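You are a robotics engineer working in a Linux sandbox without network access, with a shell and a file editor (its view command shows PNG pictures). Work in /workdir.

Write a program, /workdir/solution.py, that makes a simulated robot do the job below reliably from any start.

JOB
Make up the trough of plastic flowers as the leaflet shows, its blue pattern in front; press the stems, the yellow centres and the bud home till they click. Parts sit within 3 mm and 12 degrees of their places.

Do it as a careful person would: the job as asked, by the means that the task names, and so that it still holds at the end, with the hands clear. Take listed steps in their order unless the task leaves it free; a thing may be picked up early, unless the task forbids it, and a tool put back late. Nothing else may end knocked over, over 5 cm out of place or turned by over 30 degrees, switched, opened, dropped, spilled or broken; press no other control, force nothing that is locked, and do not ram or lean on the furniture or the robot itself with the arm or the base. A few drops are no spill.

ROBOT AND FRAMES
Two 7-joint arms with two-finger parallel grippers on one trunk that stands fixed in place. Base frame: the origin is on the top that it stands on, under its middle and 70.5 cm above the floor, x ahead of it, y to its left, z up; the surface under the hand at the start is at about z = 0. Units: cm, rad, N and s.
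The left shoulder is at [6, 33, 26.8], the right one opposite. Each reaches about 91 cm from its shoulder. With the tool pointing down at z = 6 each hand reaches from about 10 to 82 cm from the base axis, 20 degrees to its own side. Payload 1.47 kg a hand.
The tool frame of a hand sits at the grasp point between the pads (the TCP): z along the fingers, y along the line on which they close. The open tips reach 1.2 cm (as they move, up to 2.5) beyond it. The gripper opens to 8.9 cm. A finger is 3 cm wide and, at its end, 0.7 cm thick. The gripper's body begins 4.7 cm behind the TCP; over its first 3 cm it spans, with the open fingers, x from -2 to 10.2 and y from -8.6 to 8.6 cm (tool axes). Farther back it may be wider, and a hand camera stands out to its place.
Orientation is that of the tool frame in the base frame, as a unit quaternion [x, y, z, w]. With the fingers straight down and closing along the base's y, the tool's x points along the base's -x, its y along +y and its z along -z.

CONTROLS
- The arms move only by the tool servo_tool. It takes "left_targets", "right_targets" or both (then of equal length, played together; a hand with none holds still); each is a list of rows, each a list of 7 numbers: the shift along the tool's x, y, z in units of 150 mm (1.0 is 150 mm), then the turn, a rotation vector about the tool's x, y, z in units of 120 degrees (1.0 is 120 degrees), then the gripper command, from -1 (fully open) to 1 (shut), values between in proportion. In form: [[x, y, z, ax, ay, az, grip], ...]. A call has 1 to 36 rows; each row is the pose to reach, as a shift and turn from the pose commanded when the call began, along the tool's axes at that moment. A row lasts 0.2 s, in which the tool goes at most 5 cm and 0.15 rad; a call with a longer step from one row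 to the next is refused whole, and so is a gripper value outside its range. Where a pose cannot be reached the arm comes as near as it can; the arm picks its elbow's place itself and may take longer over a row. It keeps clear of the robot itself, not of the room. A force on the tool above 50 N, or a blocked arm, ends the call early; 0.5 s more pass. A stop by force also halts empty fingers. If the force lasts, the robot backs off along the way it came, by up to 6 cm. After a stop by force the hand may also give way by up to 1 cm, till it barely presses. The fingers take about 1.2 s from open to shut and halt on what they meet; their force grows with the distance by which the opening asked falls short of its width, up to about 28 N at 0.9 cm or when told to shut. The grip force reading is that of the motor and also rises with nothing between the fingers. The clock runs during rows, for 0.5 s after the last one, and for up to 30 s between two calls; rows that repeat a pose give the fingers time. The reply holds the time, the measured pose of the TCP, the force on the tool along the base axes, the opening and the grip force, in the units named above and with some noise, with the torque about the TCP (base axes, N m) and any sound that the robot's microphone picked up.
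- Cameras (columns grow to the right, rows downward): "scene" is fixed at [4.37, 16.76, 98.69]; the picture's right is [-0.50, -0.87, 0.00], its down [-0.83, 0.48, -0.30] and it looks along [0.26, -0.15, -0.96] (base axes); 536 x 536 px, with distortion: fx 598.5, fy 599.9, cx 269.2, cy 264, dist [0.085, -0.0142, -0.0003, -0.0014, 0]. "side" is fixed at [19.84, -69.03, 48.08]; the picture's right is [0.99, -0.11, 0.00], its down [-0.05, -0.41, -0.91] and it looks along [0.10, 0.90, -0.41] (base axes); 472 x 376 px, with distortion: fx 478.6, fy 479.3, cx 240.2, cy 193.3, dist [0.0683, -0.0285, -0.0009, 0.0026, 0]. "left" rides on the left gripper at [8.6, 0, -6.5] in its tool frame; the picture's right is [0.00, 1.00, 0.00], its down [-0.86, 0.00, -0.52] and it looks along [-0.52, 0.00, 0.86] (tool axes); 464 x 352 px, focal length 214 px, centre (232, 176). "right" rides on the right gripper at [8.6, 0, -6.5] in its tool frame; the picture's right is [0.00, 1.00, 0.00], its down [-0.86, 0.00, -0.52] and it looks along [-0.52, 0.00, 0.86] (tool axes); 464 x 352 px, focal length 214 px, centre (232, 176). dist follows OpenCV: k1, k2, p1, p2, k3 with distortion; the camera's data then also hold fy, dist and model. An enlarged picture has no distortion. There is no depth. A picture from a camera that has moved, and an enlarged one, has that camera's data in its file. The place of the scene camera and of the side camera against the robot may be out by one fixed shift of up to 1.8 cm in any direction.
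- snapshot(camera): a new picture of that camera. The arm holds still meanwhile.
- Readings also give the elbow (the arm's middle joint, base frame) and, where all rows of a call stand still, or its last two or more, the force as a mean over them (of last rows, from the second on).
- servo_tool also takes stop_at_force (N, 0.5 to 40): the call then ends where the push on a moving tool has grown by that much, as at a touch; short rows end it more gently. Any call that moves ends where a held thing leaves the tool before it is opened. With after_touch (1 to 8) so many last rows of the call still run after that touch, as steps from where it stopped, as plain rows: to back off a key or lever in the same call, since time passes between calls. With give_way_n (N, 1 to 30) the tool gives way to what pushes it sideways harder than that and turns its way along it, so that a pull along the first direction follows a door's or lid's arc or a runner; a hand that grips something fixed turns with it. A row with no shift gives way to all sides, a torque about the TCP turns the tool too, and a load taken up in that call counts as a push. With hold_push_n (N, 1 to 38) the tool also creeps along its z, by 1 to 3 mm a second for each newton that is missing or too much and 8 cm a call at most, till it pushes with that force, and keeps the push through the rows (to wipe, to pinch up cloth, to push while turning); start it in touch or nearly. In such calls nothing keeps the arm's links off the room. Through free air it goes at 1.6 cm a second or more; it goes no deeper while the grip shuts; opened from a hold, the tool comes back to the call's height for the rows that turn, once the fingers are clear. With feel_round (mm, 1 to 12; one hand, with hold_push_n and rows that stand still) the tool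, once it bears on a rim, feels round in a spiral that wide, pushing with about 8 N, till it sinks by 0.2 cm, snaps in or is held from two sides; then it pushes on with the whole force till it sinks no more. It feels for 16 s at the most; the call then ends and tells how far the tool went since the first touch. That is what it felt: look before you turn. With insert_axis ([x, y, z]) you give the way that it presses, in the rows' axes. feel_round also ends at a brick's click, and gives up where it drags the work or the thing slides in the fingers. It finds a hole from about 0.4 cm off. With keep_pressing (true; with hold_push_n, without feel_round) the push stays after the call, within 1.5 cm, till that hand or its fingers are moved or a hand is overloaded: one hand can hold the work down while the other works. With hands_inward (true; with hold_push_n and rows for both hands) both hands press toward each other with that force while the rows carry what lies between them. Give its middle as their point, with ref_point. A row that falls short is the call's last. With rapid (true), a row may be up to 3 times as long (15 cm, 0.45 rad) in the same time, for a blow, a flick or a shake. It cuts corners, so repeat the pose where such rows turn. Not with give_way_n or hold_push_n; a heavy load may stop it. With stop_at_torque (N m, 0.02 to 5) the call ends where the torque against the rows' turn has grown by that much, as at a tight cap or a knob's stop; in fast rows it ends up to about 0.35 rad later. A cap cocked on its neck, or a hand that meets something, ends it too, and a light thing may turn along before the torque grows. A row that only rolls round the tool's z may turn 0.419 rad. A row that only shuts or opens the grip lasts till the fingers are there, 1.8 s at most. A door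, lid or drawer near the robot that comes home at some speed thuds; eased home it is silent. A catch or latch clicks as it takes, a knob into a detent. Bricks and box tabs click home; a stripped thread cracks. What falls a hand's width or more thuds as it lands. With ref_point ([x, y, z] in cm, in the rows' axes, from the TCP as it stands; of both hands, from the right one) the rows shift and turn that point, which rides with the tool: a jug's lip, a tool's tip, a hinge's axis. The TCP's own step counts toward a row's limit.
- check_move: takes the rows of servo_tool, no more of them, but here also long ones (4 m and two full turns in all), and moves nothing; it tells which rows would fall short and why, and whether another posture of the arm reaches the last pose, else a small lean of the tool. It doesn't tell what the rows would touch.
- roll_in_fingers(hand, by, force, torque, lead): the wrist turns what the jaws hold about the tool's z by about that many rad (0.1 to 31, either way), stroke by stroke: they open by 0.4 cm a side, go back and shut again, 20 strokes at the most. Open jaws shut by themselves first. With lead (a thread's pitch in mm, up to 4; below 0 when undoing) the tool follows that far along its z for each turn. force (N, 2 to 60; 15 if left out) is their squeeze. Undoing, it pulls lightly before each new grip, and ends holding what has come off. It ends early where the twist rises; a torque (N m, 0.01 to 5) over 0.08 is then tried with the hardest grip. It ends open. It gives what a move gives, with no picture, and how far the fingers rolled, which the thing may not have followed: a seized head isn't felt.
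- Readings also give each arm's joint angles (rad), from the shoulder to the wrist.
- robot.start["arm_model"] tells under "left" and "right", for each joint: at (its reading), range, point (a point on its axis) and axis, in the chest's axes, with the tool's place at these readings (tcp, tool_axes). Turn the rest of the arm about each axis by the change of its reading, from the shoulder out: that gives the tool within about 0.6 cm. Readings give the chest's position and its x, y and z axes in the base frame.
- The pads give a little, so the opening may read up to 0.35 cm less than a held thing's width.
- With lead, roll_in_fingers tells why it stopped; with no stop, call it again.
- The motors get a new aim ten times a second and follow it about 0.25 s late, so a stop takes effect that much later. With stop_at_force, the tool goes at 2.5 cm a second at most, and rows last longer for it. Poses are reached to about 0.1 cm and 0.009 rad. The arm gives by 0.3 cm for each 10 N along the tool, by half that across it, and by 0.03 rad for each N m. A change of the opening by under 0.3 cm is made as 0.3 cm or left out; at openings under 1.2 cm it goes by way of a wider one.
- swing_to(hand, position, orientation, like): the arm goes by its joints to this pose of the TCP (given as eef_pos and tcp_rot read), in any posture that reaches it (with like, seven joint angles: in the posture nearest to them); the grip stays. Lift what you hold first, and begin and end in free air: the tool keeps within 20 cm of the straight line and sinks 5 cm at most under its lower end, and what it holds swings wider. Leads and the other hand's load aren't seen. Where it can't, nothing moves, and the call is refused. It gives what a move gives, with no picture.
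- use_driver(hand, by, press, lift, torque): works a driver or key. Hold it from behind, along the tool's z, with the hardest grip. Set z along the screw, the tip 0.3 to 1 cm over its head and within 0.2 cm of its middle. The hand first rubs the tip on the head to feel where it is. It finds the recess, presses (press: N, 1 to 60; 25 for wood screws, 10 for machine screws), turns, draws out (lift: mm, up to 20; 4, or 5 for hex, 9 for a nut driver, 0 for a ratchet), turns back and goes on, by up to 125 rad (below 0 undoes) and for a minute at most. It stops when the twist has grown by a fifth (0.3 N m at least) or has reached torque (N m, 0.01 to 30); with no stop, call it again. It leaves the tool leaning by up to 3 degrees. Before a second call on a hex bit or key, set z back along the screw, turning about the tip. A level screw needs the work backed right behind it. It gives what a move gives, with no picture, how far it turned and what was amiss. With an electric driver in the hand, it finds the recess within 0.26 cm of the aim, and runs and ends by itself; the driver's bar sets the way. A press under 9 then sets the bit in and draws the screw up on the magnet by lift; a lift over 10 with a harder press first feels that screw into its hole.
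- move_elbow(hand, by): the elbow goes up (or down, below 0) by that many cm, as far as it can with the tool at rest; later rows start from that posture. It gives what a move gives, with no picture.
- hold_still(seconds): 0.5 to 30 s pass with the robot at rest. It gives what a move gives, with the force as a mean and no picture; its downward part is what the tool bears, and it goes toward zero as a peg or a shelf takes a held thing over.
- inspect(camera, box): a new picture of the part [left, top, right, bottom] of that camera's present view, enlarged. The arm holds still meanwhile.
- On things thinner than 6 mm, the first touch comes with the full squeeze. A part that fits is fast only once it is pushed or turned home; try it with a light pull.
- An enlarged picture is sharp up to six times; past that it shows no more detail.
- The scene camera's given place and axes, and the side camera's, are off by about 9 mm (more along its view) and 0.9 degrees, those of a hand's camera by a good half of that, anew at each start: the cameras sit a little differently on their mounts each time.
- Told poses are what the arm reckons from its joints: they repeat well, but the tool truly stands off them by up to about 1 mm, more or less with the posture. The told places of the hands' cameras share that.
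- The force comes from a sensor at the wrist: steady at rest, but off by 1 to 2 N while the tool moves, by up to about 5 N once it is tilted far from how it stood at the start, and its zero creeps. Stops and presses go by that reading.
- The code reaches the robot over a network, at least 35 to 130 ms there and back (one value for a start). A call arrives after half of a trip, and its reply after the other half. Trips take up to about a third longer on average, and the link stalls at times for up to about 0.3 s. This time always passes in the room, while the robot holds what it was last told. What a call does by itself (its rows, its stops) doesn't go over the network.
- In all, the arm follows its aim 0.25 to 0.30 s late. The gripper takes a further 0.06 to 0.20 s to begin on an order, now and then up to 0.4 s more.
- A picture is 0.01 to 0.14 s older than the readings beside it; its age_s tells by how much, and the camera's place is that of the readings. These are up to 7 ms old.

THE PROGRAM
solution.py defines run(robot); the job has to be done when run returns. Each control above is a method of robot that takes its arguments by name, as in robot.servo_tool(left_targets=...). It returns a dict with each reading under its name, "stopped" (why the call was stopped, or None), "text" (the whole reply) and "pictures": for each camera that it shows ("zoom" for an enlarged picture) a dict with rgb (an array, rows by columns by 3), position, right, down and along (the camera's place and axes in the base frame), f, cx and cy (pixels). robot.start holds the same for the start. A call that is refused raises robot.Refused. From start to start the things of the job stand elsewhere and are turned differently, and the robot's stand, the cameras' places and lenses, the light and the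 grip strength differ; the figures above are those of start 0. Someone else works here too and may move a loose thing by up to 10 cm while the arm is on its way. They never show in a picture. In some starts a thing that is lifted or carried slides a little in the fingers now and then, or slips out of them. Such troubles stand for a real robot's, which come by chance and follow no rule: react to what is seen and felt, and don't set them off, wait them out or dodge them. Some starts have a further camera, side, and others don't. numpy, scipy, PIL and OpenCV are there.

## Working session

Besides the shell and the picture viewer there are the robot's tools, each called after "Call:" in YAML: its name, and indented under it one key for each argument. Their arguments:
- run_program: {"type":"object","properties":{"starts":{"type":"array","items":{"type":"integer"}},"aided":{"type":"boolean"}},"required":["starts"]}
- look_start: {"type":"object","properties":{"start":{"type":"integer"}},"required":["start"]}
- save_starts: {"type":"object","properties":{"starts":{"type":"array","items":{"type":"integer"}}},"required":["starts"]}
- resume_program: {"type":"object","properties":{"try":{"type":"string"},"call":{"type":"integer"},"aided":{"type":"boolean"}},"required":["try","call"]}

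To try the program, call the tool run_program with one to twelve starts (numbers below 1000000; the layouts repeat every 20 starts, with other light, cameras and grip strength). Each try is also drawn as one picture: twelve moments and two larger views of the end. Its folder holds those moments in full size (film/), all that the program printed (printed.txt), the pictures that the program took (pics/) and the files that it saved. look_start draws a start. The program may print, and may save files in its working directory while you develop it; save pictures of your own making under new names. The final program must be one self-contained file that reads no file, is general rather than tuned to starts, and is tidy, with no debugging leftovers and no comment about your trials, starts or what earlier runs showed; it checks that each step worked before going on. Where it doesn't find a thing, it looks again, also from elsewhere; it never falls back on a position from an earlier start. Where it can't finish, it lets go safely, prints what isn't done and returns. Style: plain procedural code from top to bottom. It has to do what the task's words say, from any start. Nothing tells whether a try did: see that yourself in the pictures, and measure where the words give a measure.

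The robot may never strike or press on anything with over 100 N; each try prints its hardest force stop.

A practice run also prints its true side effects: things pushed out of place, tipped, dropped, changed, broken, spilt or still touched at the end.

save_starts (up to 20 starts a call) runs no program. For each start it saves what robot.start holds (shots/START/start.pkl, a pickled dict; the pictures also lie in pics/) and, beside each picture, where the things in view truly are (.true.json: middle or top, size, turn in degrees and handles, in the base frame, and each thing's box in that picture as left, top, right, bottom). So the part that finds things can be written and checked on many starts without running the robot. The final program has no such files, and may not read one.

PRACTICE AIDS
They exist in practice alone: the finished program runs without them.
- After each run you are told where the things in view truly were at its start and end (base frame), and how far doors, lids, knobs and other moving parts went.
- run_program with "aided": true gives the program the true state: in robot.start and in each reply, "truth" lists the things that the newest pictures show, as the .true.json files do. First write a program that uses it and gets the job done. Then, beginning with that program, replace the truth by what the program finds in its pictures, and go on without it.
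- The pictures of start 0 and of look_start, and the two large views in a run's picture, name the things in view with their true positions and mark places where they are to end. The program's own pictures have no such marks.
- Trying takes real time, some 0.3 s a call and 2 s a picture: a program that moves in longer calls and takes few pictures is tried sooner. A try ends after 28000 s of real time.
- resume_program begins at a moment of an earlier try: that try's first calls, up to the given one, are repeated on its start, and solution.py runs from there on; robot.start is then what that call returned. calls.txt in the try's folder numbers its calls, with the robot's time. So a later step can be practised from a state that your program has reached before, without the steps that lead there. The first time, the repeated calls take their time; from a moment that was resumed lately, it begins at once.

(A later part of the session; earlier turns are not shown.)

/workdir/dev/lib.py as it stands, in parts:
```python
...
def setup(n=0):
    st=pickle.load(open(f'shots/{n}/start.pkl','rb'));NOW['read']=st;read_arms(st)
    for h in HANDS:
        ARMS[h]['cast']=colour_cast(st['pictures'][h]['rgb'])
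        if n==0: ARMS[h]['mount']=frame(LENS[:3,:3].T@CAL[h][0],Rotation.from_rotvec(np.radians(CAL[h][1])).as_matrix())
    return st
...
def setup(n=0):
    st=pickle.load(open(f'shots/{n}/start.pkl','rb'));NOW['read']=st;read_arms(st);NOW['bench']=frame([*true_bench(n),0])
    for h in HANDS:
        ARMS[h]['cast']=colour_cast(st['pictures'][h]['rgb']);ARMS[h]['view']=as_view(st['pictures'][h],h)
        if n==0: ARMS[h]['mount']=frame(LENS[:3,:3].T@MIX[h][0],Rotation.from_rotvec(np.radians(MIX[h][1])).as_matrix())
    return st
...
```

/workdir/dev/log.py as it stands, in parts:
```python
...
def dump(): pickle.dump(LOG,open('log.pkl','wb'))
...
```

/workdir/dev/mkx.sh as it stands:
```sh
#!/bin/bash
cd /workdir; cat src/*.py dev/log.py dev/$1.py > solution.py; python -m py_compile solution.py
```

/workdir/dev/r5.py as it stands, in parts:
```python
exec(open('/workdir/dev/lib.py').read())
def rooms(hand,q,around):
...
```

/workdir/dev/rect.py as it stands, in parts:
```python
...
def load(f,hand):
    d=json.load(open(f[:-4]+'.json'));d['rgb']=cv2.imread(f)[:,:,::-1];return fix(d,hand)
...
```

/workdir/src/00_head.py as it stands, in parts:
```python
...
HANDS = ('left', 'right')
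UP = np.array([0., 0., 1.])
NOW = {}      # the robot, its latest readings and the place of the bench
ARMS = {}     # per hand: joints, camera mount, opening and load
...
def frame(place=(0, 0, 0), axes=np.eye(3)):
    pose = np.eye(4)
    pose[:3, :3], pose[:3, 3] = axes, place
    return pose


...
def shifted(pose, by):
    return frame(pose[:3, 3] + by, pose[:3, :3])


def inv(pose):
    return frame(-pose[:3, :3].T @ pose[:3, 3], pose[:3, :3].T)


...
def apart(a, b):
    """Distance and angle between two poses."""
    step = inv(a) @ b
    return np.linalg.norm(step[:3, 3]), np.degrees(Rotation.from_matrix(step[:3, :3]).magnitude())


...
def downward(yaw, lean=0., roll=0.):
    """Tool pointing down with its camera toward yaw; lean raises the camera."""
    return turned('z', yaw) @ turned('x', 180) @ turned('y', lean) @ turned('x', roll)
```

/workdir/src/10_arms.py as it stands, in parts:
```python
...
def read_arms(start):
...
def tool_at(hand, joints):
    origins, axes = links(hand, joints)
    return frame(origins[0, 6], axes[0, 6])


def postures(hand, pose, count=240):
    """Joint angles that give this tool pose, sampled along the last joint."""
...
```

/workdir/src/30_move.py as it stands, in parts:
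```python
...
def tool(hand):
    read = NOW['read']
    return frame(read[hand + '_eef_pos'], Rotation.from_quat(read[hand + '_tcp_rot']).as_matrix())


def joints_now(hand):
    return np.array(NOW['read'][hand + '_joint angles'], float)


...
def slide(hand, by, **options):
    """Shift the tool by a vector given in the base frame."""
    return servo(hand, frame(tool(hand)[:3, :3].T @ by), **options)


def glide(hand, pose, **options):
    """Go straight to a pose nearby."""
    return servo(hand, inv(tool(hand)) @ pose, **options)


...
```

Call:
run_program:
  starts: [20,23,25,26]
  aided: true

```text
start 20: the program ran to its end; ended at 258 s after 192 calls; force stops 0; side effects: fl stem2 is still touched; picture: runs/023_start20/film.png
truly, at the start (base frame, cm): white flower trough middle [30.5, 8.0, 4.2], turned -90.0 degrees; leaf pair middle [26.8, 32.0, 1.7], turned -34.0 degrees; green calyx middle [17.7, 18.4, 0.6], turned -109.0 degrees; large red petal cup middle [19.7, -15.1, 2.0], turned 63.0 degrees; small red petal cup middle [17.5, -5.8, 1.1], turned -162.0 degrees; leaf pair middle [33.5, 30.5, 1.7], turned -90.0 degrees; green calyx middle [38.6, 14.6, 1.4], turned 44.0 degrees; large pink petal cup middle [33.5, -14.8, 2.0], turned -90.0 degrees; small pink petal cup middle [36.1, -8.1, 1.8], turned -5.0 degrees; leaf pair middle [42.5, 30.5, 1.7], turned -90.0 degrees; green calyx middle [44.1, 20.6, 1.4], turned -63.0 degrees; large orange petal cup middle [43.4, -17.5, 2.0], turned 9.0 degrees; small orange petal cup middle [44.3, -4.6, 1.8], turned 23.0 degrees; short green stem middle [44.0, 10.5, 6.7], turned 0.0 degrees; yellow flower centre middle [16.3, 27.9, 0.8], turned -163.0 degrees; long green stem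 middle [44.0, 5.5, 9.7], turned 0.0 degrees
truly, at the end (base frame, cm): white flower trough middle [30.4, 8.1, 4.2], turned -90.0 degrees; leaf pair middle [26.8, 32.0, 1.7], turned -34.0 degrees; green calyx middle [17.7, 18.4, 0.6], turned -109.0 degrees; large red petal cup middle [19.7, -15.1, 2.0], turned 63.0 degrees; small red petal cup middle [17.4, -5.8, 1.1], turned -162.0 degrees; leaf pair middle [33.5, 30.5, 1.7], turned -90.0 degrees; green calyx middle [38.6, 14.6, 1.4], turned 44.0 degrees; large pink petal cup middle [33.5, -14.8, 2.0], turned -90.0 degrees; small pink petal cup middle [36.1, -8.1, 1.8], turned -5.0 degrees; leaf pair middle [42.5, 30.5, 1.7], turned -90.0 degrees; green calyx middle [44.1, 20.6, 1.4], turned -63.0 degrees; large orange petal cup middle [43.4, -17.5, 2.0], turned 9.0 degrees; small orange petal cup middle [44.3, -4.6, 1.8], turned 23.0 degrees; short green stem middle [30.3, 15.6, 10.4], turned 163.0 degrees; yellow flower centre middle [16.3, 27.9, 0.8], turned -163.0 degrees; long green stem middle [22.0, 52.0, 49.9], turned 60.0 degrees
239 there is no free way for the left arm
239 there is no free way for the left arm
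239 there is no free way for the left arm

start 23: the program ran to its end; ended at 2016 s after 1378 calls; force stops 0; side effects: fl eye2 is still touched; picture: runs/023_start23/film.png
truly, at the start (base frame, cm): white flower trough middle [30.5, 13.0, 4.2], turned -90.0 degrees; leaf pair middle [25.6, 37.8, 1.7], turned -4.0 degrees; green calyx middle [26.5, 28.0, 1.4], turned -90.0 degrees; large red petal cup middle [17.5, -9.5, 1.3], turned 40.0 degrees; small red petal cup middle [21.6, 2.1, 1.8], turned -70.0 degrees; leaf pair middle [33.5, 35.5, 1.7], turned -90.0 degrees; green calyx middle [39.1, 22.1, 1.4], turned 100.0 degrees; large pink petal cup middle [35.3, -9.9, 2.0], turned -93.0 degrees; small pink petal cup middle [35.5, -2.2, 1.8], turned -90.0 degrees; leaf pair middle [42.5, 35.5, 1.7], turned -90.0 degrees; green calyx middle [44.5, 28.0, 1.4], turned -90.0 degrees; large orange petal cup middle [42.5, -9.8, 2.0], turned -90.0 degrees; small orange petal cup middle [44.5, -2.2, 1.8], turned -90.0 degrees; short green stem middle [44.0, 15.5, 6.7], turned 0.0 degrees; yellow flower centre middle [26.6, 32.3, 1.6], turned -134.0 degrees; long green stem middle [44.0, 10.5, 9.7], turned 0.0 degrees
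truly, at the end (base frame, cm): white flower trough middle [30.2, 13.3, 4.2], turned -90.0 degrees; leaf pair middle [30.2, 20.7, 9.4], turned -29.0 degrees; green calyx middle [30.2, 13.3, 19.3], turned -89.0 degrees; large red petal cup middle [30.4, 20.6, 15.2], turned -16.0 degrees; small red petal cup middle [31.0, 19.9, 16.0], turned 38.0 degrees; leaf pair middle [35.5, 32.0, 1.7], turned -60.0 degrees; green calyx middle [30.2, 20.8, 13.3], turned -17.0 degrees; large pink petal cup middle [30.3, 13.4, 21.1], turned 29.0 degrees; small pink petal cup middle [30.2, 13.4, 21.5], turned -19.0 degrees; leaf pair middle [30.3, 5.8, 9.4], turned -30.0 degrees; green calyx middle [30.3, 5.8, 16.3], turned -89.0 degrees; large orange petal cup middle [30.3, 5.9, 18.1], turned 30.0 degrees; small orange petal cup middle [30.3, 5.8, 18.5], turned -19.0 degrees; short green stem middle [30.2, 20.8, 10.4], turned 156.0 degrees; yellow flower centre middle [26.7, 32.3, 1.6], turned -134.0 degrees; long green stem middle [30.2, 13.3, 13.4], turned 157.0 degrees
318 there is no free way for the left arm
326 there is no free way for the left arm
595 there is no free way for the left arm
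595 there is no free way for the left arm
614 the left arm was stopped on its way
620 the left arm was stopped on its way
1214 the part does not go on
1572 the yellow centre is not where it was
1844 the part does not go on
2011 the part does not go on

start 25: the program ran to its end; ended at 872 s after 553 calls; force stops 1, the hardest at 84 N; side effects: fl calyx3 is still touched; picture: runs/023_start25/film.png
truly, at the start (base frame, cm): white flower trough middle [25.5, 8.0, 4.2], turned -90.0 degrees; leaf pair middle [19.5, 30.5, 1.7], turned -90.0 degrees; green calyx middle [16.3, 17.1, 1.4], turned -73.0 degrees; large red petal cup middle [19.7, -16.3, 2.0], turned -69.0 degrees; small red petal cup middle [24.5, -7.7, 1.8], turned 77.0 degrees; leaf pair middle [28.5, 30.5, 1.7], turned -90.0 degrees; green calyx middle [32.9, -1.0, 1.4], turned 104.0 degrees; large pink petal cup middle [28.5, -14.8, 2.0], turned -90.0 degrees; small pink petal cup middle [30.5, -7.2, 1.8], turned -90.0 degrees; leaf pair middle [37.5, 30.5, 1.7], turned -90.0 degrees; green calyx middle [39.5, 23.0, 1.4], turned -90.0 degrees; large orange petal cup middle [37.5, -14.8, 2.0], turned -90.0 degrees; small orange petal cup middle [39.5, -7.2, 1.8], turned -90.0 degrees; short green stem middle [39.0, 10.5, 6.7], turned 0.0 degrees; yellow flower centre middle [22.7, 21.9, 1.6], turned -145.0 degrees; long green stem middle [39.0, 5.5, 9.7], turned 0.0 degrees
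truly, at the end (base frame, cm): white flower trough middle [24.8, 9.2, 4.2], turned -90.0 degrees; leaf pair middle [24.8, 9.1, 9.4], turned 155.0 degrees; green calyx middle [33.6, 25.2, 1.4], turned 62.0 degrees; large red petal cup middle [19.7, -16.3, 2.0], turned -69.0 degrees; small red petal cup middle [24.5, -7.7, 1.8], turned 77.0 degrees; leaf pair middle [28.5, 30.5, 1.7], turned -90.0 degrees; green calyx middle [32.9, -1.0, 1.4], turned 104.0 degrees; large pink petal cup middle [28.5, -14.8, 2.0], turned -90.0 degrees; small pink petal cup middle [30.5, -7.2, 1.8], turned -90.0 degrees; leaf pair middle [24.8, 16.6, 9.4], turned -29.0 degrees; green calyx middle [27.9, -38.0, 39.5], turned -3.0 degrees; large orange petal cup middle [37.5, -14.8, 2.0], turned -90.0 degrees; small orange petal cup middle [39.5, -7.2, 1.8], turned -90.0 degrees; short green stem middle [24.8, 16.7, 10.4], turned 149.0 degrees; yellow flower centre middle [22.7, 21.8, 1.6], turned -145.0 degrees; long green stem middle [24.8, 9.2, 13.4], turned 155.0 degrees
370 the leaf is not between the fingers
434 there is no free way for the left arm
495 there is no free way for the left arm
616 the left arm was stopped on its way
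750 the top of the stem was not found
865 the calyx has turned in the fingers

start 26: the program ran to its end; ended at 779 s after 551 calls; force stops 0; side effects: none; picture: runs/023_start26/film.png
truly, at the start (base frame, cm): white flower trough middle [30.5, 18.0, 4.2], turned -90.0 degrees; leaf pair middle [21.0, 41.6, 1.7], turned 83.0 degrees; green calyx middle [26.5, 33.0, 1.4], turned -90.0 degrees; large red petal cup middle [20.0, -6.8, 2.0], turned -77.0 degrees; small red petal cup middle [21.3, 19.7, 1.8], turned 151.0 degrees; leaf pair middle [33.5, 40.5, 1.7], turned -90.0 degrees; green calyx middle [39.2, 28.9, 1.4], turned 26.0 degrees; large pink petal cup middle [33.5, -4.8, 2.0], turned -90.0 degrees; small pink petal cup middle [33.0, 3.1, 1.8], turned -94.0 degrees; leaf pair middle [42.5, 40.5, 1.7], turned -90.0 degrees; green calyx middle [44.5, 33.0, 1.4], turned -90.0 degrees; large orange petal cup middle [42.5, -4.8, 2.0], turned -90.0 degrees; small orange petal cup middle [44.5, 2.8, 1.8], turned -90.0 degrees; short green stem middle [44.0, 20.5, 6.7], turned 0.0 degrees; yellow flower centre middle [26.5, 38.1, 1.6], turned 169.0 degrees; long green stem middle [44.0, 15.5, 9.7], turned 0.0 degrees
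truly, at the end (base frame, cm): white flower trough middle [30.3, 18.1, 4.2], turned -90.0 degrees; leaf pair middle [30.3, 18.2, 9.4], turned -31.0 degrees; green calyx middle [30.3, 10.6, 17.5], turned -165.0 degrees; large red petal cup middle [20.0, -6.8, 2.0], turned -77.0 degrees; small red petal cup middle [21.3, 19.7, 1.8], turned 151.0 degrees; leaf pair middle [30.3, 10.7, 9.4], turned -35.0 degrees; green calyx middle [30.3, 10.6, 16.3], turned -75.0 degrees; large pink petal cup middle [33.5, -4.8, 2.0], turned -90.0 degrees; small pink petal cup middle [33.0, 3.1, 1.8], turned -94.0 degrees; leaf pair middle [30.4, 25.6, 9.4], turned 150.0 degrees; green calyx middle [30.3, 25.6, 13.3], turned -164.0 degrees; large orange petal cup middle [42.5, -4.8, 2.0], turned -90.0 degrees; small orange petal cup middle [44.5, 2.8, 1.8], turned -90.0 degrees; short green stem middle [30.4, 25.6, 10.4], turned -39.0 degrees; yellow flower centre middle [26.5, 38.1, 1.6], turned 169.0 degrees; long green stem middle [30.3, 18.1, 13.4], turned 152.0 degrees
565 the green calyx is not in the fingers
566 the left arm was stopped on its way
681 no green calyx is in sight
719 no green calyx is in sight
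767 no green calyx is in sight
```

```bash
cd /workdir; for s in 20 23 25 26; do echo == $s; grep -h 'REFUSED\|SWING\|TEXT\|TROUBLE' runs/023_start$s/notes.txt | cut -c1-420 | awk '{k=$2 $3 $4 $5 $6 $7 $8 $9 $10 $11 $12; if (c[k]++<3) print}' | head -24; done
```

```text
== 20
72 SWING None [ 0.14 -0.02  0.39  2.25  0.01  0.91 -0.51] [-0.25 -0.03  0.78  2.25  0.02  0.91 -0.53]
201 SWING None [ 1.    0.   -0.38  2.04  0.01  1.1   2.19] [ 1.27  0.   -0.64  2.04  0.01  1.1   2.19]
235 REFUSED swing_to was refused: it found no way there; nothing moved [ 2.18  0.16 -1.61  2.04  0.18  1.11  2.05] [ 0.88 -0.42 -0.06  2.03 -0.02  1.54  1.09]
238 REFUSED swing_to was refused: it found no way there; nothing moved [ 2.3   0.21 -1.77  1.93  0.22  1.26  2.02] [ 1.51 -0.5  -0.52  2.02 -0.24  1.57  1.32]
239 REFUSED swing_to was refused: it found no way there; nothing moved [ 2.2   0.2  -1.72  1.6   0.2   1.57  2.04] [-0.21 -0.66  0.74  2.19  0.43  1.48  0.64]
239 TROUBLE there is no free way for the left arm
239 TROUBLE there is no free way for the left arm
239 TROUBLE there is no free way for the left arm
== 23
312 REFUSED swing_to was refused: it found no way there; nothing moved [ 0.49 -0.14 -0.29  2.45  2.48 -0.17  0.54] [ 0.8  -0.35  0.16  2.48  1.01  0.4  -1.  ]
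314 REFUSED swing_to was refused: it found no way there; nothing moved [ 0.33 -0.23  0.5   2.41  1.96 -0.36  1.  ] [ 0.2   0.44  0.82  2.17 -0.13  0.81 -0.48]
314 REFUSED swing_to was refused: it found no way there; nothing moved [ 0.33 -0.23  0.5   2.41  1.96 -0.36  1.  ] [ 1.66  0.21 -0.7   2.1   0.4   1.08 -0.84]
318 TROUBLE there is no free way for the left arm
326 TROUBLE there is no free way for the left arm
566 SWING None [-1.03 -0.79 -0.81  1.15  1.31  2.12  1.76] [-0.19 -1.17 -0.13  1.24  0.21  1.59  2.22]
595 TROUBLE there is no free way for the left arm
614 SWING stopped (left hand): the arm was blocked (forearm on something outside); the commanded pose is now the measured one [-0.55  0.62  1.28  1.85 -0.84  0.23  0.23] [ 0.15  1.26  1.57  1.58 -0.91  1.97 -2.4 ]
614 TROUBLE the left arm was stopped on its way
620 SWING stopped (left hand): the arm was blocked (forearm on something outside); the commanded pose is now the measured one [-0.67  0.59  1.59  1.51 -0.29  0.79 -0.42] [-1.47  0.44  2.08  2.25 -0.26  1.65 -2.85]
620 TROUBLE the left arm was stopped on its way
631 TEXT None ['hardest press of base, trunk or arm so far: 45 N', 'stops so far: 2']
634 TEXT None ['hardest press of base, trunk or arm so far: 45 N', 'stops so far: 2']
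636 TEXT None ['hardest press of base, trunk or arm so far: 45 N', 'stops so far: 2']
948 SWING None [ 0.53 -0.01  0.12  2.44 -0.39  0.62 -1.69] [ 0.03 -0.01  0.61  2.45 -0.39  0.62 -1.69]
1214 TROUBLE the part does not go on
1218 SWING None [ 0.86 -0.01  0.14  1.66  0.03  1.56  0.33] [ 0.13 -0.02  0.86  1.66  0.04  1.56  0.31]
1572 TROUBLE the yellow centre is not where it was
1626 TEXT None ["left hand out of reach, approached as far as the arm can: row 2 (row 2: the arm would meet the robot's body; short by 0.9 cm and 0.0 rad)", 'hardest press of base, trunk or arm so far: 45 N', 'stops so far: 2']
1844 TROUBLE the part does not go on
2011 TROUBLE the part does not go on
== 25
295 REFUSED swing_to was refused: it found no way there; nothing moved [ 0.35 -0.34  0.14  2.28  2.59 -0.27  2.29] [ 0.37 -0.26  0.13  2.29 -0.    0.66  0.44]
298 REFUSED swing_to was refused: it found no way there; nothing moved [ 0.59 -0.32  0.14  2.58  2.28  0.02  1.67] [ 0.67 -0.55 -0.33  2.43  0.03  1.26  1.78]
351 REFUSED swing_to was refused: it found no way there; nothing moved [ 1.07 -0.43 -0.45  2.78  1.77 -0.08  0.69] [ 1.1  -0.79 -0.49  2.7   2.78 -1.19  2.45]
366 TEXT None ["left hand out of reach, approached as far as the arm can: row 1 (row 1: the arm would meet the robot's body; short by 0.3 cm and 0.0 rad)"]
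367 TEXT None ["left hand out of reach, approached as far as the arm can: row 2 (row 2: the arm would meet the robot's body; short by 0.3 cm and 0.0 rad)"]
370 TROUBLE the leaf is not between the fingers
434 TROUBLE there is no free way for the left arm
495 TROUBLE there is no free way for the left arm
611 SWING None [ 0.87 -0.96  0.2   2.81  2.5   0.63 -1.84] [ 1.27 -0.49 -0.38  2.95 -0.54 -1.07  0.68]
616 SWING stopped (left hand): the force on the tool passed its limit at 84 N (the readings are from after the stop); the commanded pose is now the measured one [ 1.1  -0.24 -0.65  2.73 -1.66 -0.4   0.47] [ 1.12 -0.09 -0.98  2.92 -2.33 -0.68  0.66]
616 TROUBLE the left arm was stopped on its way
618 TEXT None ['stops so far: 1, the hardest at 84 N']
618 TEXT None ['stops so far: 1, the hardest at 84 N']
626 SWING None [ 1.4  -0.46 -0.38  1.13  2.13 -1.34 -1.31] [ 0.29 -0.85 -0.11  1.95 -0.21  0.77  1.45]
633 TEXT None ['stops so far: 1, the hardest at 84 N']
737 SWING None [-0.05 -0.44 -0.02  1.1  -1.81 -1.23  0.26] [ 1.15 -0.93 -0.06  1.92 -0.01  0.44 -2.28]
750 TROUBLE the top of the stem was not found
822 SWING None [-1.9  -0.8  -0.14  1.59  0.07  2.51  0.64] [-0.86 -0.98 -0.24  1.61  0.03  2.47  1.6 ]
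865 TROUBLE the calyx has turned in the fingers
== 26
565 TROUBLE the green calyx is not in the fingers
566 SWING stopped (left hand): the held thing left the tool; the commanded pose is now the measured one [ 0.72 -0.49  0.01  2.45  0.02  1.18 -1.8 ] [-0.89 -0.45  0.01  1.48  0.    2.11  1.74]
566 TROUBLE the left arm was stopped on its way
681 TROUBLE no green calyx is in sight
719 TROUBLE no green calyx is in sight
767 TROUBLE no green calyx is in sight
```

```bash
cd /workdir; tail -14 runs/023_start20/calls.txt; tail -8 runs/023_start20/notes.txt | cut -c1-200; cat > dev/t13.py <<'E'
def run(robot):
    NOW.update(robot=robot, read=robot.start, settled=True, clicks=0, chance=np.random.default_rng(0))
    st=pickle.loads(bytes.fromhex('STATE'));ARMS.update(st);h='left';ARMS[h]['gap']=0
    print(joints_now(h),tool(h)[:3,3])
    def tr(q,tag):
        q=np.array(q);P=tool_at(h,q);q0=joints_now(h)
        try:
            r=_order('swing_to',hand=h,position=P[:3,3].tolist(),orientation=Rotation.from_matrix(P[:3,:3]).as_quat().tolist(),like=q.tolist());print(tag,'ok',P[:3,3],joints_now(h),abs(joints_now(h)-q).max().round(2),r['stopped'],r['time']);return True
        except Trouble as e: print(tag,'no',P[:3,3],str(e)[20:90])
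    a=joints_now(h);g=np.array([0.88,-0.42,-0.06,2.03,-0.02,1.54,1.09])
    S=inv(tool(h))@tool_at(h,g)
    r=robot.check_move(left_targets=[[*(S[:3,3]/15),*(Rotation.from_matrix(S[:3,:3]).as_rotvec()/np.radians(120)),1]]);print({k:v for k,v in r.items() if k!='pictures'})
    for s in (1,.2,.4,.6,.8,.9,1): tr(a+(g-a)*s,s)
E
python - <<'E'
exec(open('/workdir/dev/lib.py').read())
setup(0);A={h:{k:v for k,v in ARMS[h].items() if k!='view'} for h in HANDS}
s=open('dev/t13.py').read().replace('STATE',pickle.dumps(A).hex());open('dev/t13x.py','w').write(s)
for q in ([2.18,0.16,-1.61,2.04,0.18,1.11,2.05],[0.88,-0.42,-0.06,2.03,-0.02,1.54,1.09],[1.51,-0.5,-0.52,2.02,-0.24,1.57,1.32],[-0.21,-0.66,0.74,2.19,0.43,1.48,0.64]): P=tool_at('left',np.array(q));print(P[:3,3],P[:3,2],P[:3,0])
E
dev/mkx.sh t13x
```

```text
169 221.8 s servo_tool
170 223.6 s servo_tool
171 227.2 s servo_tool
172 228.7 s servo_tool
173 229.9 s servo_tool
174 233.9 s servo_tool
175 234.9 s hold_still
176 235.0 s inspect
177 235.1 s inspect
178 237.5 s swing_to
179 238.9 s swing_to
180 254.5 s swing_to
181 256.8 s swing_to
182 258.4 s swing_to
239 REFUSED swing_to was refused: it found no way there; nothing moved [ 2.2   0.2  -1.72  1.6   0.2   1.57  2.04] [-0.21 -0.66  0.74  2.19  0.43  1.48  0.64]
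239 TROUBLE there is no free way for the left arm
239 REFUSED swing_to was refused: it found no way there; nothing moved [ 2.2   0.2  -1.72  1.6   0.2   1.57  2.04] [ 0.14 -0.23 -0.46  0.65  0.47  1.95  2.45]
239 REFUSED swing_to was refused: it found no way there; nothing moved [ 2.2   0.2  -1.72  1.6   0.2   1.57  2.04] [ 1.31 -0.04 -0.75  1.02  0.57  2.28  1.78]
239 TROUBLE there is no free way for the left arm
239 REFUSED swing_to was refused: it found no way there; nothing moved [ 2.2   0.2  -1.72  1.6   0.2   1.57  2.04] [ 0.63 -0.51 -0.49  1.34  0.28  2.28  2.78]
239 REFUSED swing_to was refused: it found no way there; nothing moved [ 2.2   0.2  -1.72  1.6   0.2   1.57  2.04] [ 1.91 -0.48 -0.84  1.46  0.42  1.43  1.27]
239 TROUBLE there is no free way for the left arm
[43.981  5.401 22.859] [ 0.003 -0.003 -1.   ] [ 0.01   1.    -0.003]
[30.149  7.949 37.319] [-0.009  0.004 -1.   ] [ 0.965  0.261 -0.008]
[30.516  7.958 37.287] [-0.003  0.005 -1.   ] [ 0.963  0.271 -0.002]
[30.42   7.907 31.597] [ 0.    -0.002 -1.   ] [ 0.965  0.263 -0.   ]
```

Call:
resume_program:
  try: "023_start20"
  call: 177
  aided: true

```text
start 20: the program ran to its end; ended at 242 s after 8 calls; force stops 0; side effects: fl stem2 is still touched; picture: runs/024_start20/film.png
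truly, at the start (base frame, cm): white flower trough middle [30.5, 8.0, 4.2], turned -90.0 degrees; leaf pair middle [26.8, 32.0, 1.7], turned -34.0 degrees; green calyx middle [17.7, 18.4, 0.6], turned -109.0 degrees; large red petal cup middle [19.7, -15.1, 2.0], turned 63.0 degrees; small red petal cup middle [17.5, -5.8, 1.1], turned -162.0 degrees; leaf pair middle [33.5, 30.5, 1.7], turned -90.0 degrees; green calyx middle [38.6, 14.6, 1.4], turned 44.0 degrees; large pink petal cup middle [33.5, -14.8, 2.0], turned -90.0 degrees; small pink petal cup middle [36.1, -8.1, 1.8], turned -5.0 degrees; leaf pair middle [42.5, 30.5, 1.7], turned -90.0 degrees; green calyx middle [44.1, 20.6, 1.4], turned -63.0 degrees; large orange petal cup middle [43.4, -17.5, 2.0], turned 9.0 degrees; small orange petal cup middle [44.3, -4.6, 1.8], turned 23.0 degrees; short green stem middle [44.0, 10.5, 6.7], turned 0.0 degrees; yellow flower centre middle [16.3, 27.9, 0.8], turned -163.0 degrees; long green stem middle [44.0, 5.5, 9.7], turned 0.0 degrees
truly, at the end (base frame, cm): white flower trough middle [30.4, 8.1, 4.2], turned -90.0 degrees; leaf pair middle [26.8, 32.0, 1.7], turned -34.0 degrees; green calyx middle [17.7, 18.4, 0.6], turned -109.0 degrees; large red petal cup middle [19.7, -15.1, 2.0], turned 63.0 degrees; small red petal cup middle [17.4, -5.8, 1.1], turned -162.0 degrees; leaf pair middle [33.5, 30.5, 1.7], turned -90.0 degrees; green calyx middle [38.6, 14.6, 1.4], turned 44.0 degrees; large pink petal cup middle [33.5, -14.8, 2.0], turned -90.0 degrees; small pink petal cup middle [36.1, -8.1, 1.8], turned -5.0 degrees; leaf pair middle [42.5, 30.5, 1.7], turned -90.0 degrees; green calyx middle [44.1, 20.6, 1.4], turned -63.0 degrees; large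 orange petal cup middle [43.4, -17.5, 2.0], turned 9.0 degrees; small orange petal cup middle [44.3, -4.6, 1.8], turned 23.0 degrees; short green stem middle [30.3, 15.6, 10.4], turned 163.0 degrees; yellow flower centre middle [16.3, 27.9, 0.8], turned -163.0 degrees; long green stem middle [30.1, 7.9, 32.4], turned -75.0 degrees
_z': [0.8, 2.5]}, {'name': 'green calyx', 'centre': [17.7, 18.4, 0.6], 'size': [3.1, 3.1, 1.2], 'yaw': -109.0, 'tilt': 0, 'foot_top_z': [0.0, 1.2]}, {'name': 'large red petal cup', 'centre': [19.7, -15.1, 2.0], 'size': [6.0, 5.7, 2.3], 'yaw': 63.0, 'tilt': 0, 'foot_top_z': [0.8, 3.1]}, {'name': 'small red petal cup', 'centre': [17.4, -5.8, 1.1], 'size': [4.1, 3.9, 1.9], 'yaw': -162.0, 'tilt': 16, 'foot_top_z': [-0.5, 2.7]}, {'name': 'leaf pair', 'centre': [33.5, 30.5, 1.7], 'size': [7.2, 2.3, 1.7], 'yaw': -90.0, 'tilt': 0, 'foot_top_z': [0.8, 2.5]}, {'name': 'green calyx', 'centre': [38.6, 14.6, 1.4], 'size': [3.1, 3.1, 1.2], 'yaw': 44.0, 'tilt': 0, 'foot_top_z': [0.8, 2.0]}, {'name': 'large pink petal cup', 'centre': [33.5, -14.8, 2.0], 'size': [6.0, 5.7, 2.3], 'yaw': -90.0, 'tilt': 0, 'foot_top_z': [0.8, 3.1]}, {'name': 'small pink petal cup', 'centre': [36.1, -8.1, 1.8], 'size': [4.1, 3.9, 1.9], 'yaw': -5.0, 'tilt': 0, 'foot_top_z': [0.8, 2.7]}, {'name': 'leaf pair', 'centre': [42.5, 30.5, 1.7], 'size': [7.2, 2.3, 1.7], 'yaw': -90.0, 'tilt': 0, 'foot_top_z': [0.8, 2.5]}, {'name': 'green calyx', 'centre': [44.1, 20.6, 1.4], 'size': [3.1, 3.1, 1.2], 'yaw': -63.0, 'tilt': 0, 'foot_top_z': [0.8, 2.0]}, {'name': 'large orange petal cup', 'centre': [43.4, -17.5, 2.0], 'size': [6.0, 5.7, 2.3], 'yaw': 9.0, 'tilt': 0, 'foot_top_z': [0.8, 3.1]}, {'name': 'small orange petal cup', 'centre': [44.3, -4.6, 1.8], 'size': [4.1, 3.9, 1.9], 'yaw': 23.0, 'tilt':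 0, 'foot_top_z': [0.8, 2.7]}, {'name': 'short green stem', 'centre': [30.3, 15.6, 10.4], 'size': [1.4, 1.4, 11.8], 'yaw': 163.0, 'tilt': 0, 'foot_top_z': [4.5, 16.3]}, {'name': 'yellow flower centre', 'centre': [16.3, 27.9, 0.8], 'size': [1.6, 1.6, 2.0], 'yaw': -163.0, 'tilt': 90, 'foot_top_z': [-0.3, 1.9]}, {'name': 'long green stem', 'centre': [44.0, 5.5, 17.8], 'size': [1.4, 1.4, 17.8], 'yaw': 0.0, 'tilt': 0, 'foot_top_z': [8.9, 26.7]}]}
1 no [30.15  7.95 37.32] : it found no way there; nothing moved
0.2 ok [40.79  5.02 21.78] [ 1.89  0.03 -1.26  2.04  0.13  1.19  1.87] 0.04 None 236.3
0.4 ok [37.96  4.69 23.88] [ 1.6  -0.07 -0.93  2.04  0.1   1.28  1.67] 0.06 None 237.4
0.6 ok [35.5   5.06 28.02] [ 1.33 -0.17 -0.62  2.03  0.08  1.38  1.46] 0.06 None 238.6
0.8 ok [33.01  6.27 32.91] [ 1.2  -0.31 -0.42  2.03  0.01  1.46  1.29] 0.06 None 239.6
0.9 ok [31.63  7.08 35.24] [ 0.96 -0.36 -0.18  2.03  0.01  1.5   1.18] 0.05 None 240.6
1 ok [30.15  7.95 37.32] [ 0.84 -0.41 -0.03  2.03 -0.01  1.54  1.08] 0.04 None 241.7
```

```bash
cd /workdir; head -c 700 runs/024_start20/printed.txt; cat > dev/t14.py <<'E'
def run(robot):
    NOW.update(robot=robot, read=robot.start, settled=True, clicks=0, chance=np.random.default_rng(0),unknown=[],bench=frame([30.5,8,0]))
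    read_arms(robot.start);rng=np.random.default_rng(5);D=[]
    for h in HANDS: slide(h,14*UP)
    glide('right',shifted(tool('right'),[-5,-28,0]))
    h='left';yaw=180;lean=0;pos=tool(h)[:3,3]
    for k in range(70):
        q=joints_now(h)
        for _ in range(200):
            p2=rng.uniform([18,-2,36],[46,36,46]);l2=rng.choice([0,0,0,15,-15,30,-30,45,-45,-60,60]);y2=yaw+rng.uniform(-170,170)*(k%3>0)
            n=int(max(np.linalg.norm(p2-pos)/3,(abs(y2-yaw)+abs(l2-lean))/6))+1
            if n>35: continue
            path=[shifted(downward(yaw+(y2-yaw)*s,lean+(l2-lean)*s),pos+(p2-pos)*s) for s in np.linspace(0,1,n+1)[1:]]
            qq=q.copy();ok=True
            for P in path:
                G=postures(h,P,480)
                if not len(G): ok=False;break
                d=np.linalg.norm(G-qq,axis=1)
                if d.min()>0.35: ok=False;break
                qq=G[d.argmin()]
            if ok and max(apart(tool(h),P)[1] for P in path)<170: break
        split=[path] if k%2 else [path[j:j+4] for j in range(0,n,4)]
        for part in split:
            S=[inv(tool(h))@P for P in part]
            rows=[[*(s[:3,3]/15),*(Rotation.from_matrix(s[:3,:3]).as_rotvec()/np.radians(120)),-1] for s in S]
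            q=joints_now(h);t=NOW['read']['time'];P0=tool(h)
            try: r=_order('servo_tool',left_targets=np.array(rows).tolist())
            except Trouble as e: print(k,e);break
            D.append(dict(k=k,q0=q,P0=P0,path=part,q1=joints_now(h),P1=tool(h),dt=r['time']-t,stopped=r['stopped'],text=r['text']))
        if apart(tool(h),path[-1])[0]>0.5 or apart(tool(h),path[-1])[1]>2: print(k,'short',apart(tool(h),path[-1]))
        pos,yaw,lean=p2,y2,l2
    pickle.dump(D,open('D.pkl','wb'))
E
dev/mkx.sh t14
```

```text
[ 2.18  0.16 -1.61  2.04  0.18  1.11  2.05] [43.96  5.58 22.79]
{'stopped': None, 'text': 'every row is in reach', 'every row is in reach': '', 'truth': [{'name': 'white flower trough', 'centre': [30.4, 8.1, 4.2], 'size': [21.5, 8.2, 6.8], 'yaw': -90.0, 'tilt': 0, 'foot_top_z': [0.8, 7.6]}, {'name': 'leaf pair', 'centre': [26.8, 32.0, 1.7], 'size': [7.2, 2.3, 1.7], 'yaw': -34.0, 'tilt': 0, 'foot_top_z': [0.8, 2.5]}, {'name': 'green calyx', 'centre': [17.7, 18.4, 0.6], 'size': [3.1, 3.1, 1.2], 'yaw': -109.0, 'tilt': 0, 'foot_top_z': [0.0, 1.2]}, {'name': 'large red petal cup', 'centre': [19.7, -15.1, 2.0], 'size': [6.0, 5.7, 2.3], 'yaw': 63.0, 'tilt': 0, 'foot_top_z': [0.8, 3.1]}, {'name': 's
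```

Call:
run_program:
  starts: [20]
  aided: true

```text
start 20: the program ran to its end; ended at 334 s after 182 calls; force stops 0; side effects: black tray1 was pushed out of place; blue tray1 was pushed out of place; picture: runs/025_start20/film.png
truly, at the start (base frame, cm): white flower trough middle [30.5, 8.0, 4.2], turned -90.0 degrees; leaf pair middle [26.8, 32.0, 1.7], turned -34.0 degrees; green calyx middle [17.7, 18.4, 0.6], turned -109.0 degrees; large red petal cup middle [19.7, -15.1, 2.0], turned 63.0 degrees; small red petal cup middle [17.5, -5.8, 1.1], turned -162.0 degrees; leaf pair middle [33.5, 30.5, 1.7], turned -90.0 degrees; green calyx middle [38.6, 14.6, 1.4], turned 44.0 degrees; large pink petal cup middle [33.5, -14.8, 2.0], turned -90.0 degrees; small pink petal cup middle [36.1, -8.1, 1.8], turned -5.0 degrees; leaf pair middle [42.5, 30.5, 1.7], turned -90.0 degrees; green calyx middle [44.1, 20.6, 1.4], turned -63.0 degrees; large orange petal cup middle [43.4, -17.5, 2.0], turned 9.0 degrees; small orange petal cup middle [44.3, -4.6, 1.8], turned 23.0 degrees; short green stem middle [44.0, 10.5, 6.7], turned 0.0 degrees; yellow flower centre middle [16.3, 27.9, 0.8], turned -163.0 degrees; long green stem middle [44.0, 5.5, 9.7], turned 0.0 degrees
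truly, at the end (base frame, cm): white flower trough middle [30.5, 8.0, 4.2], turned -90.0 degrees; leaf pair middle [26.8, 32.0, 1.7], turned -34.0 degrees; green calyx middle [17.7, 18.4, 0.6], turned -109.0 degrees; large red petal cup middle [19.7, -15.1, 2.0], turned 63.0 degrees; small red petal cup middle [17.5, -5.8, 1.1], turned -162.0 degrees; leaf pair middle [34.0, 30.0, 1.7], turned -110.0 degrees; green calyx middle [38.6, 14.6, 1.4], turned 44.0 degrees; large pink petal cup middle [33.5, -14.8, 2.0], turned -90.0 degrees; small pink petal cup middle [36.1, -8.1, 1.8], turned -5.0 degrees; leaf pair middle [55.2, 24.8, 0.9], turned -94.0 degrees; green calyx middle [44.1, 20.6, 1.4], turned -63.0 degrees; large orange petal cup middle [43.4, -17.5, 2.0], turned 9.0 degrees; small orange petal cup middle [44.3, -4.6, 1.8], turned 23.0 degrees; short green stem middle [44.0, 10.5, 6.7], turned 0.0 degrees; yellow flower centre middle [16.3, 27.9, 0.8], turned -163.0 degrees; long green stem middle [44.0, 5.5, 9.7], turned 0.0 degrees
```

```bash
cd /workdir; export OMP_NUM_THREADS=1 OPENBLAS_NUM_THREADS=1; cat runs/025_start20/printed.txt | head -20; cat > dev/r6.py <<'E'
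exec(open('/workdir/dev/lib.py').read())
setup(0);D=pickle.load(open('runs/025_start20/D.pkl','rb'));h='left'
np.set_printoptions(precision=2)
for d in D[:60]:
    qq=d['q0'].copy()
    for P in d['path']:
        G=postures(h,P,2400)
        if len(G): qq=G[np.linalg.norm(G-qq,axis=1).argmin()]
    print(d['k'],len(d['path']),f"{d['dt']:.1f}",d['q1'],'pred-act',qq-d['q1'],d['stopped'] or '')
E
python dev/r6.py
```

```text
0 4 1.4 [ 1.01 -0.78 -0.37  2.11 -0.48  1.5  -2.47] pred-act [-0.02  0.    0.01  0.    0.01 -0.01 -0.01] 
0 2 1.0 [ 0.94 -0.95 -0.41  2.33 -0.65  1.29 -2.47] pred-act [ 0.01 -0.01 -0.    0.01 -0.01  0.    0.  ] 
1 35 7.6 [ 0.47 -0.43 -0.18  2.09 -0.08  1.22 -0.01] pred-act [ 0.  0. -0. -0.  0.  0.  0.] 
2 4 1.3 [ 0.45 -0.23 -0.26  1.78 -0.07  1.66 -0.15] pred-act [-0.    0.    0.   -0.   -0.    0.01 -0.  ] 
2 2 1.0 [ 0.43 -0.11 -0.28  1.63 -0.09  1.87 -0.24] pred-act [-0.02 -0.    0.01  0.01  0.01 -0.    0.  ] 
3 9 2.4 [ 0.48 -0.91  0.04  2.08  0.04  1.96  0.15] pred-act [-0.02  0.    0.01 -0.01  0.    0.   -0.02] 
4 4 1.4 [ 0.57 -0.97  0.01  2.21  0.01  1.74 -0.03] pred-act [-0.   -0.01 -0.    0.01 -0.   -0.    0.01] 
4 4 1.5 [ 0.68 -1.06 -0.07  2.36  0.    1.5  -0.2 ] pred-act [-0.01  0.01  0.   -0.    0.01  0.   -0.01] 
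4 4 1.3 [ 0.78 -1.11 -0.21  2.48  0.02  1.27 -0.42] pred-act [ 0.01 -0.   -0.    0.   -0.01  0.    0.01] 
4 4 1.4 [ 0.92 -1.11 -0.41  2.57  0.05  1.08 -0.69] pred-act [ 0.01 -0.    0.    0.   -0.01 -0.    0.01] 
4 2 1.0 [ 1.01 -1.09 -0.53  2.58  0.08  1.   -0.82] pred-act [ 0.   -0.01 -0.    0.   -0.   -0.   -0.  ] 
5 8 2.1 [ 1.3  -0.4  -0.68  1.96 -0.02  1.36 -1.07] pred-act [-0.    0.01  0.   -0.    0.    0.    0.  ] 
6 4 1.4 [ 1.36 -0.55 -0.79  2.1   0.18  1.16 -1.17] pred-act [-0.02  0.02  0.01 -0.01  0.02  0.01 -0.02] 
6 2 0.9 [ 1.4  -0.61 -0.85  2.16  0.29  1.07 -1.24] pred-act [ 0.   -0.01 -0.    0.   -0.   -0.    0.  ] 
7 34 7.4 [-0.01 -1.06  0.07  2.29  0.07  1.91  1.01] pred-act [ 0.01  0.    0.   -0.   -0.01 -0.    0.01] 
8 4 1.4 [-0.12 -1.05  0.18  2.28  0.02  1.85  1.21] pred-act [-0.01 -0.01 -0.    0.    0.01 -0.   -0.01] 
8 4 1.4 [-0.24 -1.01  0.31  2.25 -0.02  1.83  1.41] pred-act [ 0.    0.   -0.01  0.   -0.    0.   -0.  ] 
8 4 1.3 [-0.39 -0.93  0.45  2.19 -0.07  1.85  1.61] pred-act [-0. -0.  0.  0. -0. -0. -0.] 
8 4 1.4 [-0.56 -0.81  0.61  2.1  -0.13  1.92  1.81] pred-act [-0.  0. -0. -0.  0.  0.  0.] 
8 4 1.3 [-0.78 -0.64  0.79  1.96 -0.18  2.04  2.03] pred-act [-0.  0.  0.  0. -0.  0.  0.] 
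8 2 1.0 [-0.9  -0.55  0.91  1.89 -0.21  2.12  2.15] pred-act [-0.  0.  0. -0. -0.  0.  0.] 
9 8 2.2 [-0.78 -0.69  0.64  1.96  0.4   1.76  2.22] pred-act [-0.   -0.01 -0.    0.    0.    0.   -0.01] 
10 4 1.4 [-0.64 -0.8   0.54  2.08  0.6   1.65  2.09] pred-act [-0.01 -0.    0.01 -0.    0.01  0.01 -0.01] 
10 4 1.3 [-0.51 -0.84  0.48  2.19  0.81  1.54  1.96] pred-act [-0.02 -0.01  0.01  0.    0.01  0.01 -0.01] 
10 4 1.4 [-0.41 -0.84  0.46  2.29  1.06  1.46  1.78] pred-act [ 0.    0.01 -0.   -0.   -0.01 -0.    0.  ] 
10 4 1.4 [-0.31 -0.75  0.46  2.34  1.3   1.4   1.59] pred-act [-0.    0.   -0.   -0.   -0.    0.01 -0.  ] 
10 1 0.7 [-0.28 -0.71  0.46  2.35  1.35  1.4   1.54] pred-act [-0.01 -0.    0.01  0.    0.01  0.01 -0.  ] 
11 33 7.2 [-2.13 -0.69  1.87  1.32  0.07  2.51  2.44] pred-act [ 0.01 -0.03 -0.04 -0.    0.01  0.   -0.04] 
12 4 1.4 [-1.43 -0.68  1.33  1.66  0.35  2.35  2.68] pred-act [ 0.02  0.03  0.01  0.   -0.01 -0.01  0.03] 
12 3 1.2 [-1.08 -0.89  1.02  1.83  0.56  2.3   2.77] pred-act [-0.01 -0.02 -0.   -0.    0.    0.01 -0.01] 
13 8 2.1 [-0.65 -1.01  0.48  2.23  0.19  1.96  2.03] pred-act [-0.01 -0.    0.01 -0.01 -0.    0.01 -0.01] 
14 4 1.4 [-0.64 -1.12  0.26  2.25  0.29  1.96  2.02] pred-act [-0. -0. -0.  0.  0. -0. -0.] 
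14 4 1.4 [-0.65 -1.24  0.03  2.3   0.41  1.94  2.03] pred-act [ 0.  0.  0. -0. -0. -0. -0.] 
14 2 1.0 [-0.67 -1.29 -0.06  2.33  0.47  1.92  2.04] pred-act [ 0.   -0.01  0.    0.    0.   -0.    0.  ] 
15 6 1.8 [-0.76 -1.1   0.56  2.02  0.57  2.07  2.34] pred-act [-0.01 -0.   -0.   -0.    0.    0.   -0.01] 
16 4 1.4 [-0.68 -0.97  0.63  1.98  0.52  1.98  2.08] pred-act [-0. -0.  0.  0.  0.  0. -0.] 
16 4 1.4 [-0.6  -0.84  0.69  1.93  0.45  1.89  1.81] pred-act [-0.01 -0.01  0.    0.    0.    0.   -0.  ] 
16 4 1.3 [-0.53 -0.74  0.73  1.9   0.38  1.8   1.54] pred-act [-0.01 -0.    0.    0.    0.    0.   -0.01] 
16 4 1.5 [-0.47 -0.66  0.76  1.89  0.31  1.71  1.24] pred-act [ 0.02  0.01 -0.01  0.   -0.   -0.01  0.  ] 
16 4 1.5 [-0.37 -0.59  0.74  1.9   0.25  1.59  0.93] pred-act [-0.01 -0.01  0.01  0.    0.    0.    0.  ] 
16 4 1.4 [-0.28 -0.53  0.7   1.93  0.21  1.47  0.62] pred-act [-0.01 -0.    0.   -0.    0.    0.   -0.01] 
16 4 1.3 [-0.18 -0.46  0.63  1.94  0.21  1.36  0.26] pred-act [-0.01 -0.    0.01  0.    0.    0.   -0.  ] 
16 3 1.2 [-0.12 -0.41  0.57  1.94  0.22  1.29 -0.02] pred-act [-0.01 -0.01  0.01  0.    0.01 -0.   -0.01] 
17 25 5.7 [-0.57 -0.95  0.61  1.84  0.56  2.08  2.  ] pred-act [ 0.02  0.02  0.   -0.01 -0.01 -0.    0.01] 
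18 4 1.4 [-0.76 -0.75  0.87  1.75  0.32  1.99  1.94] pred-act [-0.01 -0.01 -0.    0.    0.    0.   -0.01] 
19 32 7.0 [ 0.1  -0.43  0.23  1.83 -0.04  1.95 -0.56] pred-act [-0.04 -0.    0.03  0.    0.01 -0.   -0.01] 
20 4 1.4 [ 0.22 -0.51  0.23  1.92 -0.06  1.87 -0.82] pred-act [ 0. -0. -0. -0.  0. -0. -0.] 
20 4 1.4 [ 0.31 -0.57  0.23  1.99 -0.04  1.8  -1.1 ] pred-act [ 0.02  0.   -0.01  0.   -0.01  0.    0.01] 
20 4 1.4 [ 0.44 -0.62  0.21  2.05 -0.03  1.73 -1.35] pred-act [-0.01 -0.    0.    0.    0.    0.   -0.01] 
20 4 1.4 [ 0.56 -0.64  0.17  2.1  -0.01  1.67 -1.62] pred-act [ 0.  0.  0. -0. -0.  0. -0.] 
20 4 1.3 [ 0.68 -0.63  0.14  2.12  0.01  1.63 -1.9 ] pred-act [-0.01 -0.01  0.    0.   -0.   -0.   -0.  ] 
20 4 1.4 [ 0.8  -0.61  0.1   2.12  0.02  1.59 -2.18] pred-act [-0.    0.   -0.   -0.    0.01  0.   -0.  ] 
20 4 1.4 [ 0.91 -0.56  0.07  2.11  0.04  1.58 -2.46] pred-act [-0.01  0.    0.01 -0.    0.    0.   -0.01] 
20 1 0.8 [ 0.94 -0.54  0.06  2.1   0.03  1.58 -2.54] pred-act [-0.  0.  0. -0.  0.  0.  0.] 
21 8 2.1 [ 0.89 -1.42  0.04  2.56 -0.33  1.31 -2.65] pred-act [ 0.01 -0.    0.    0.   -0.01  0.    0.01] 
22 4 1.4 [ 0.71 -1.24  0.14  2.44 -0.29  1.42 -2.47] pred-act [ 0.01 -0.   -0.    0.   -0.    0.    0.01] 
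22 4 1.4 [ 0.57 -1.08  0.2   2.32 -0.25  1.54 -2.27] pred-act [-0.01  0.    0.   -0.01  0.    0.   -0.01] 
22 4 1.4 [ 0.41 -0.93  0.25  2.19 -0.19  1.67 -2.08] pred-act [ 0.02 -0.   -0.01  0.   -0.   -0.    0.01] 
22 4 1.5 [ 0.3  -0.81  0.25  2.09 -0.12  1.76 -1.88] pred-act [-0.01 -0.    0.01  0.    0.   -0.   -0.  ] 
22 4 1.3 [ 0.2  -0.73  0.23  2.02 -0.03  1.82 -1.66] pred-act [-0. -0.  0.  0. -0.  0. -0.] 
```

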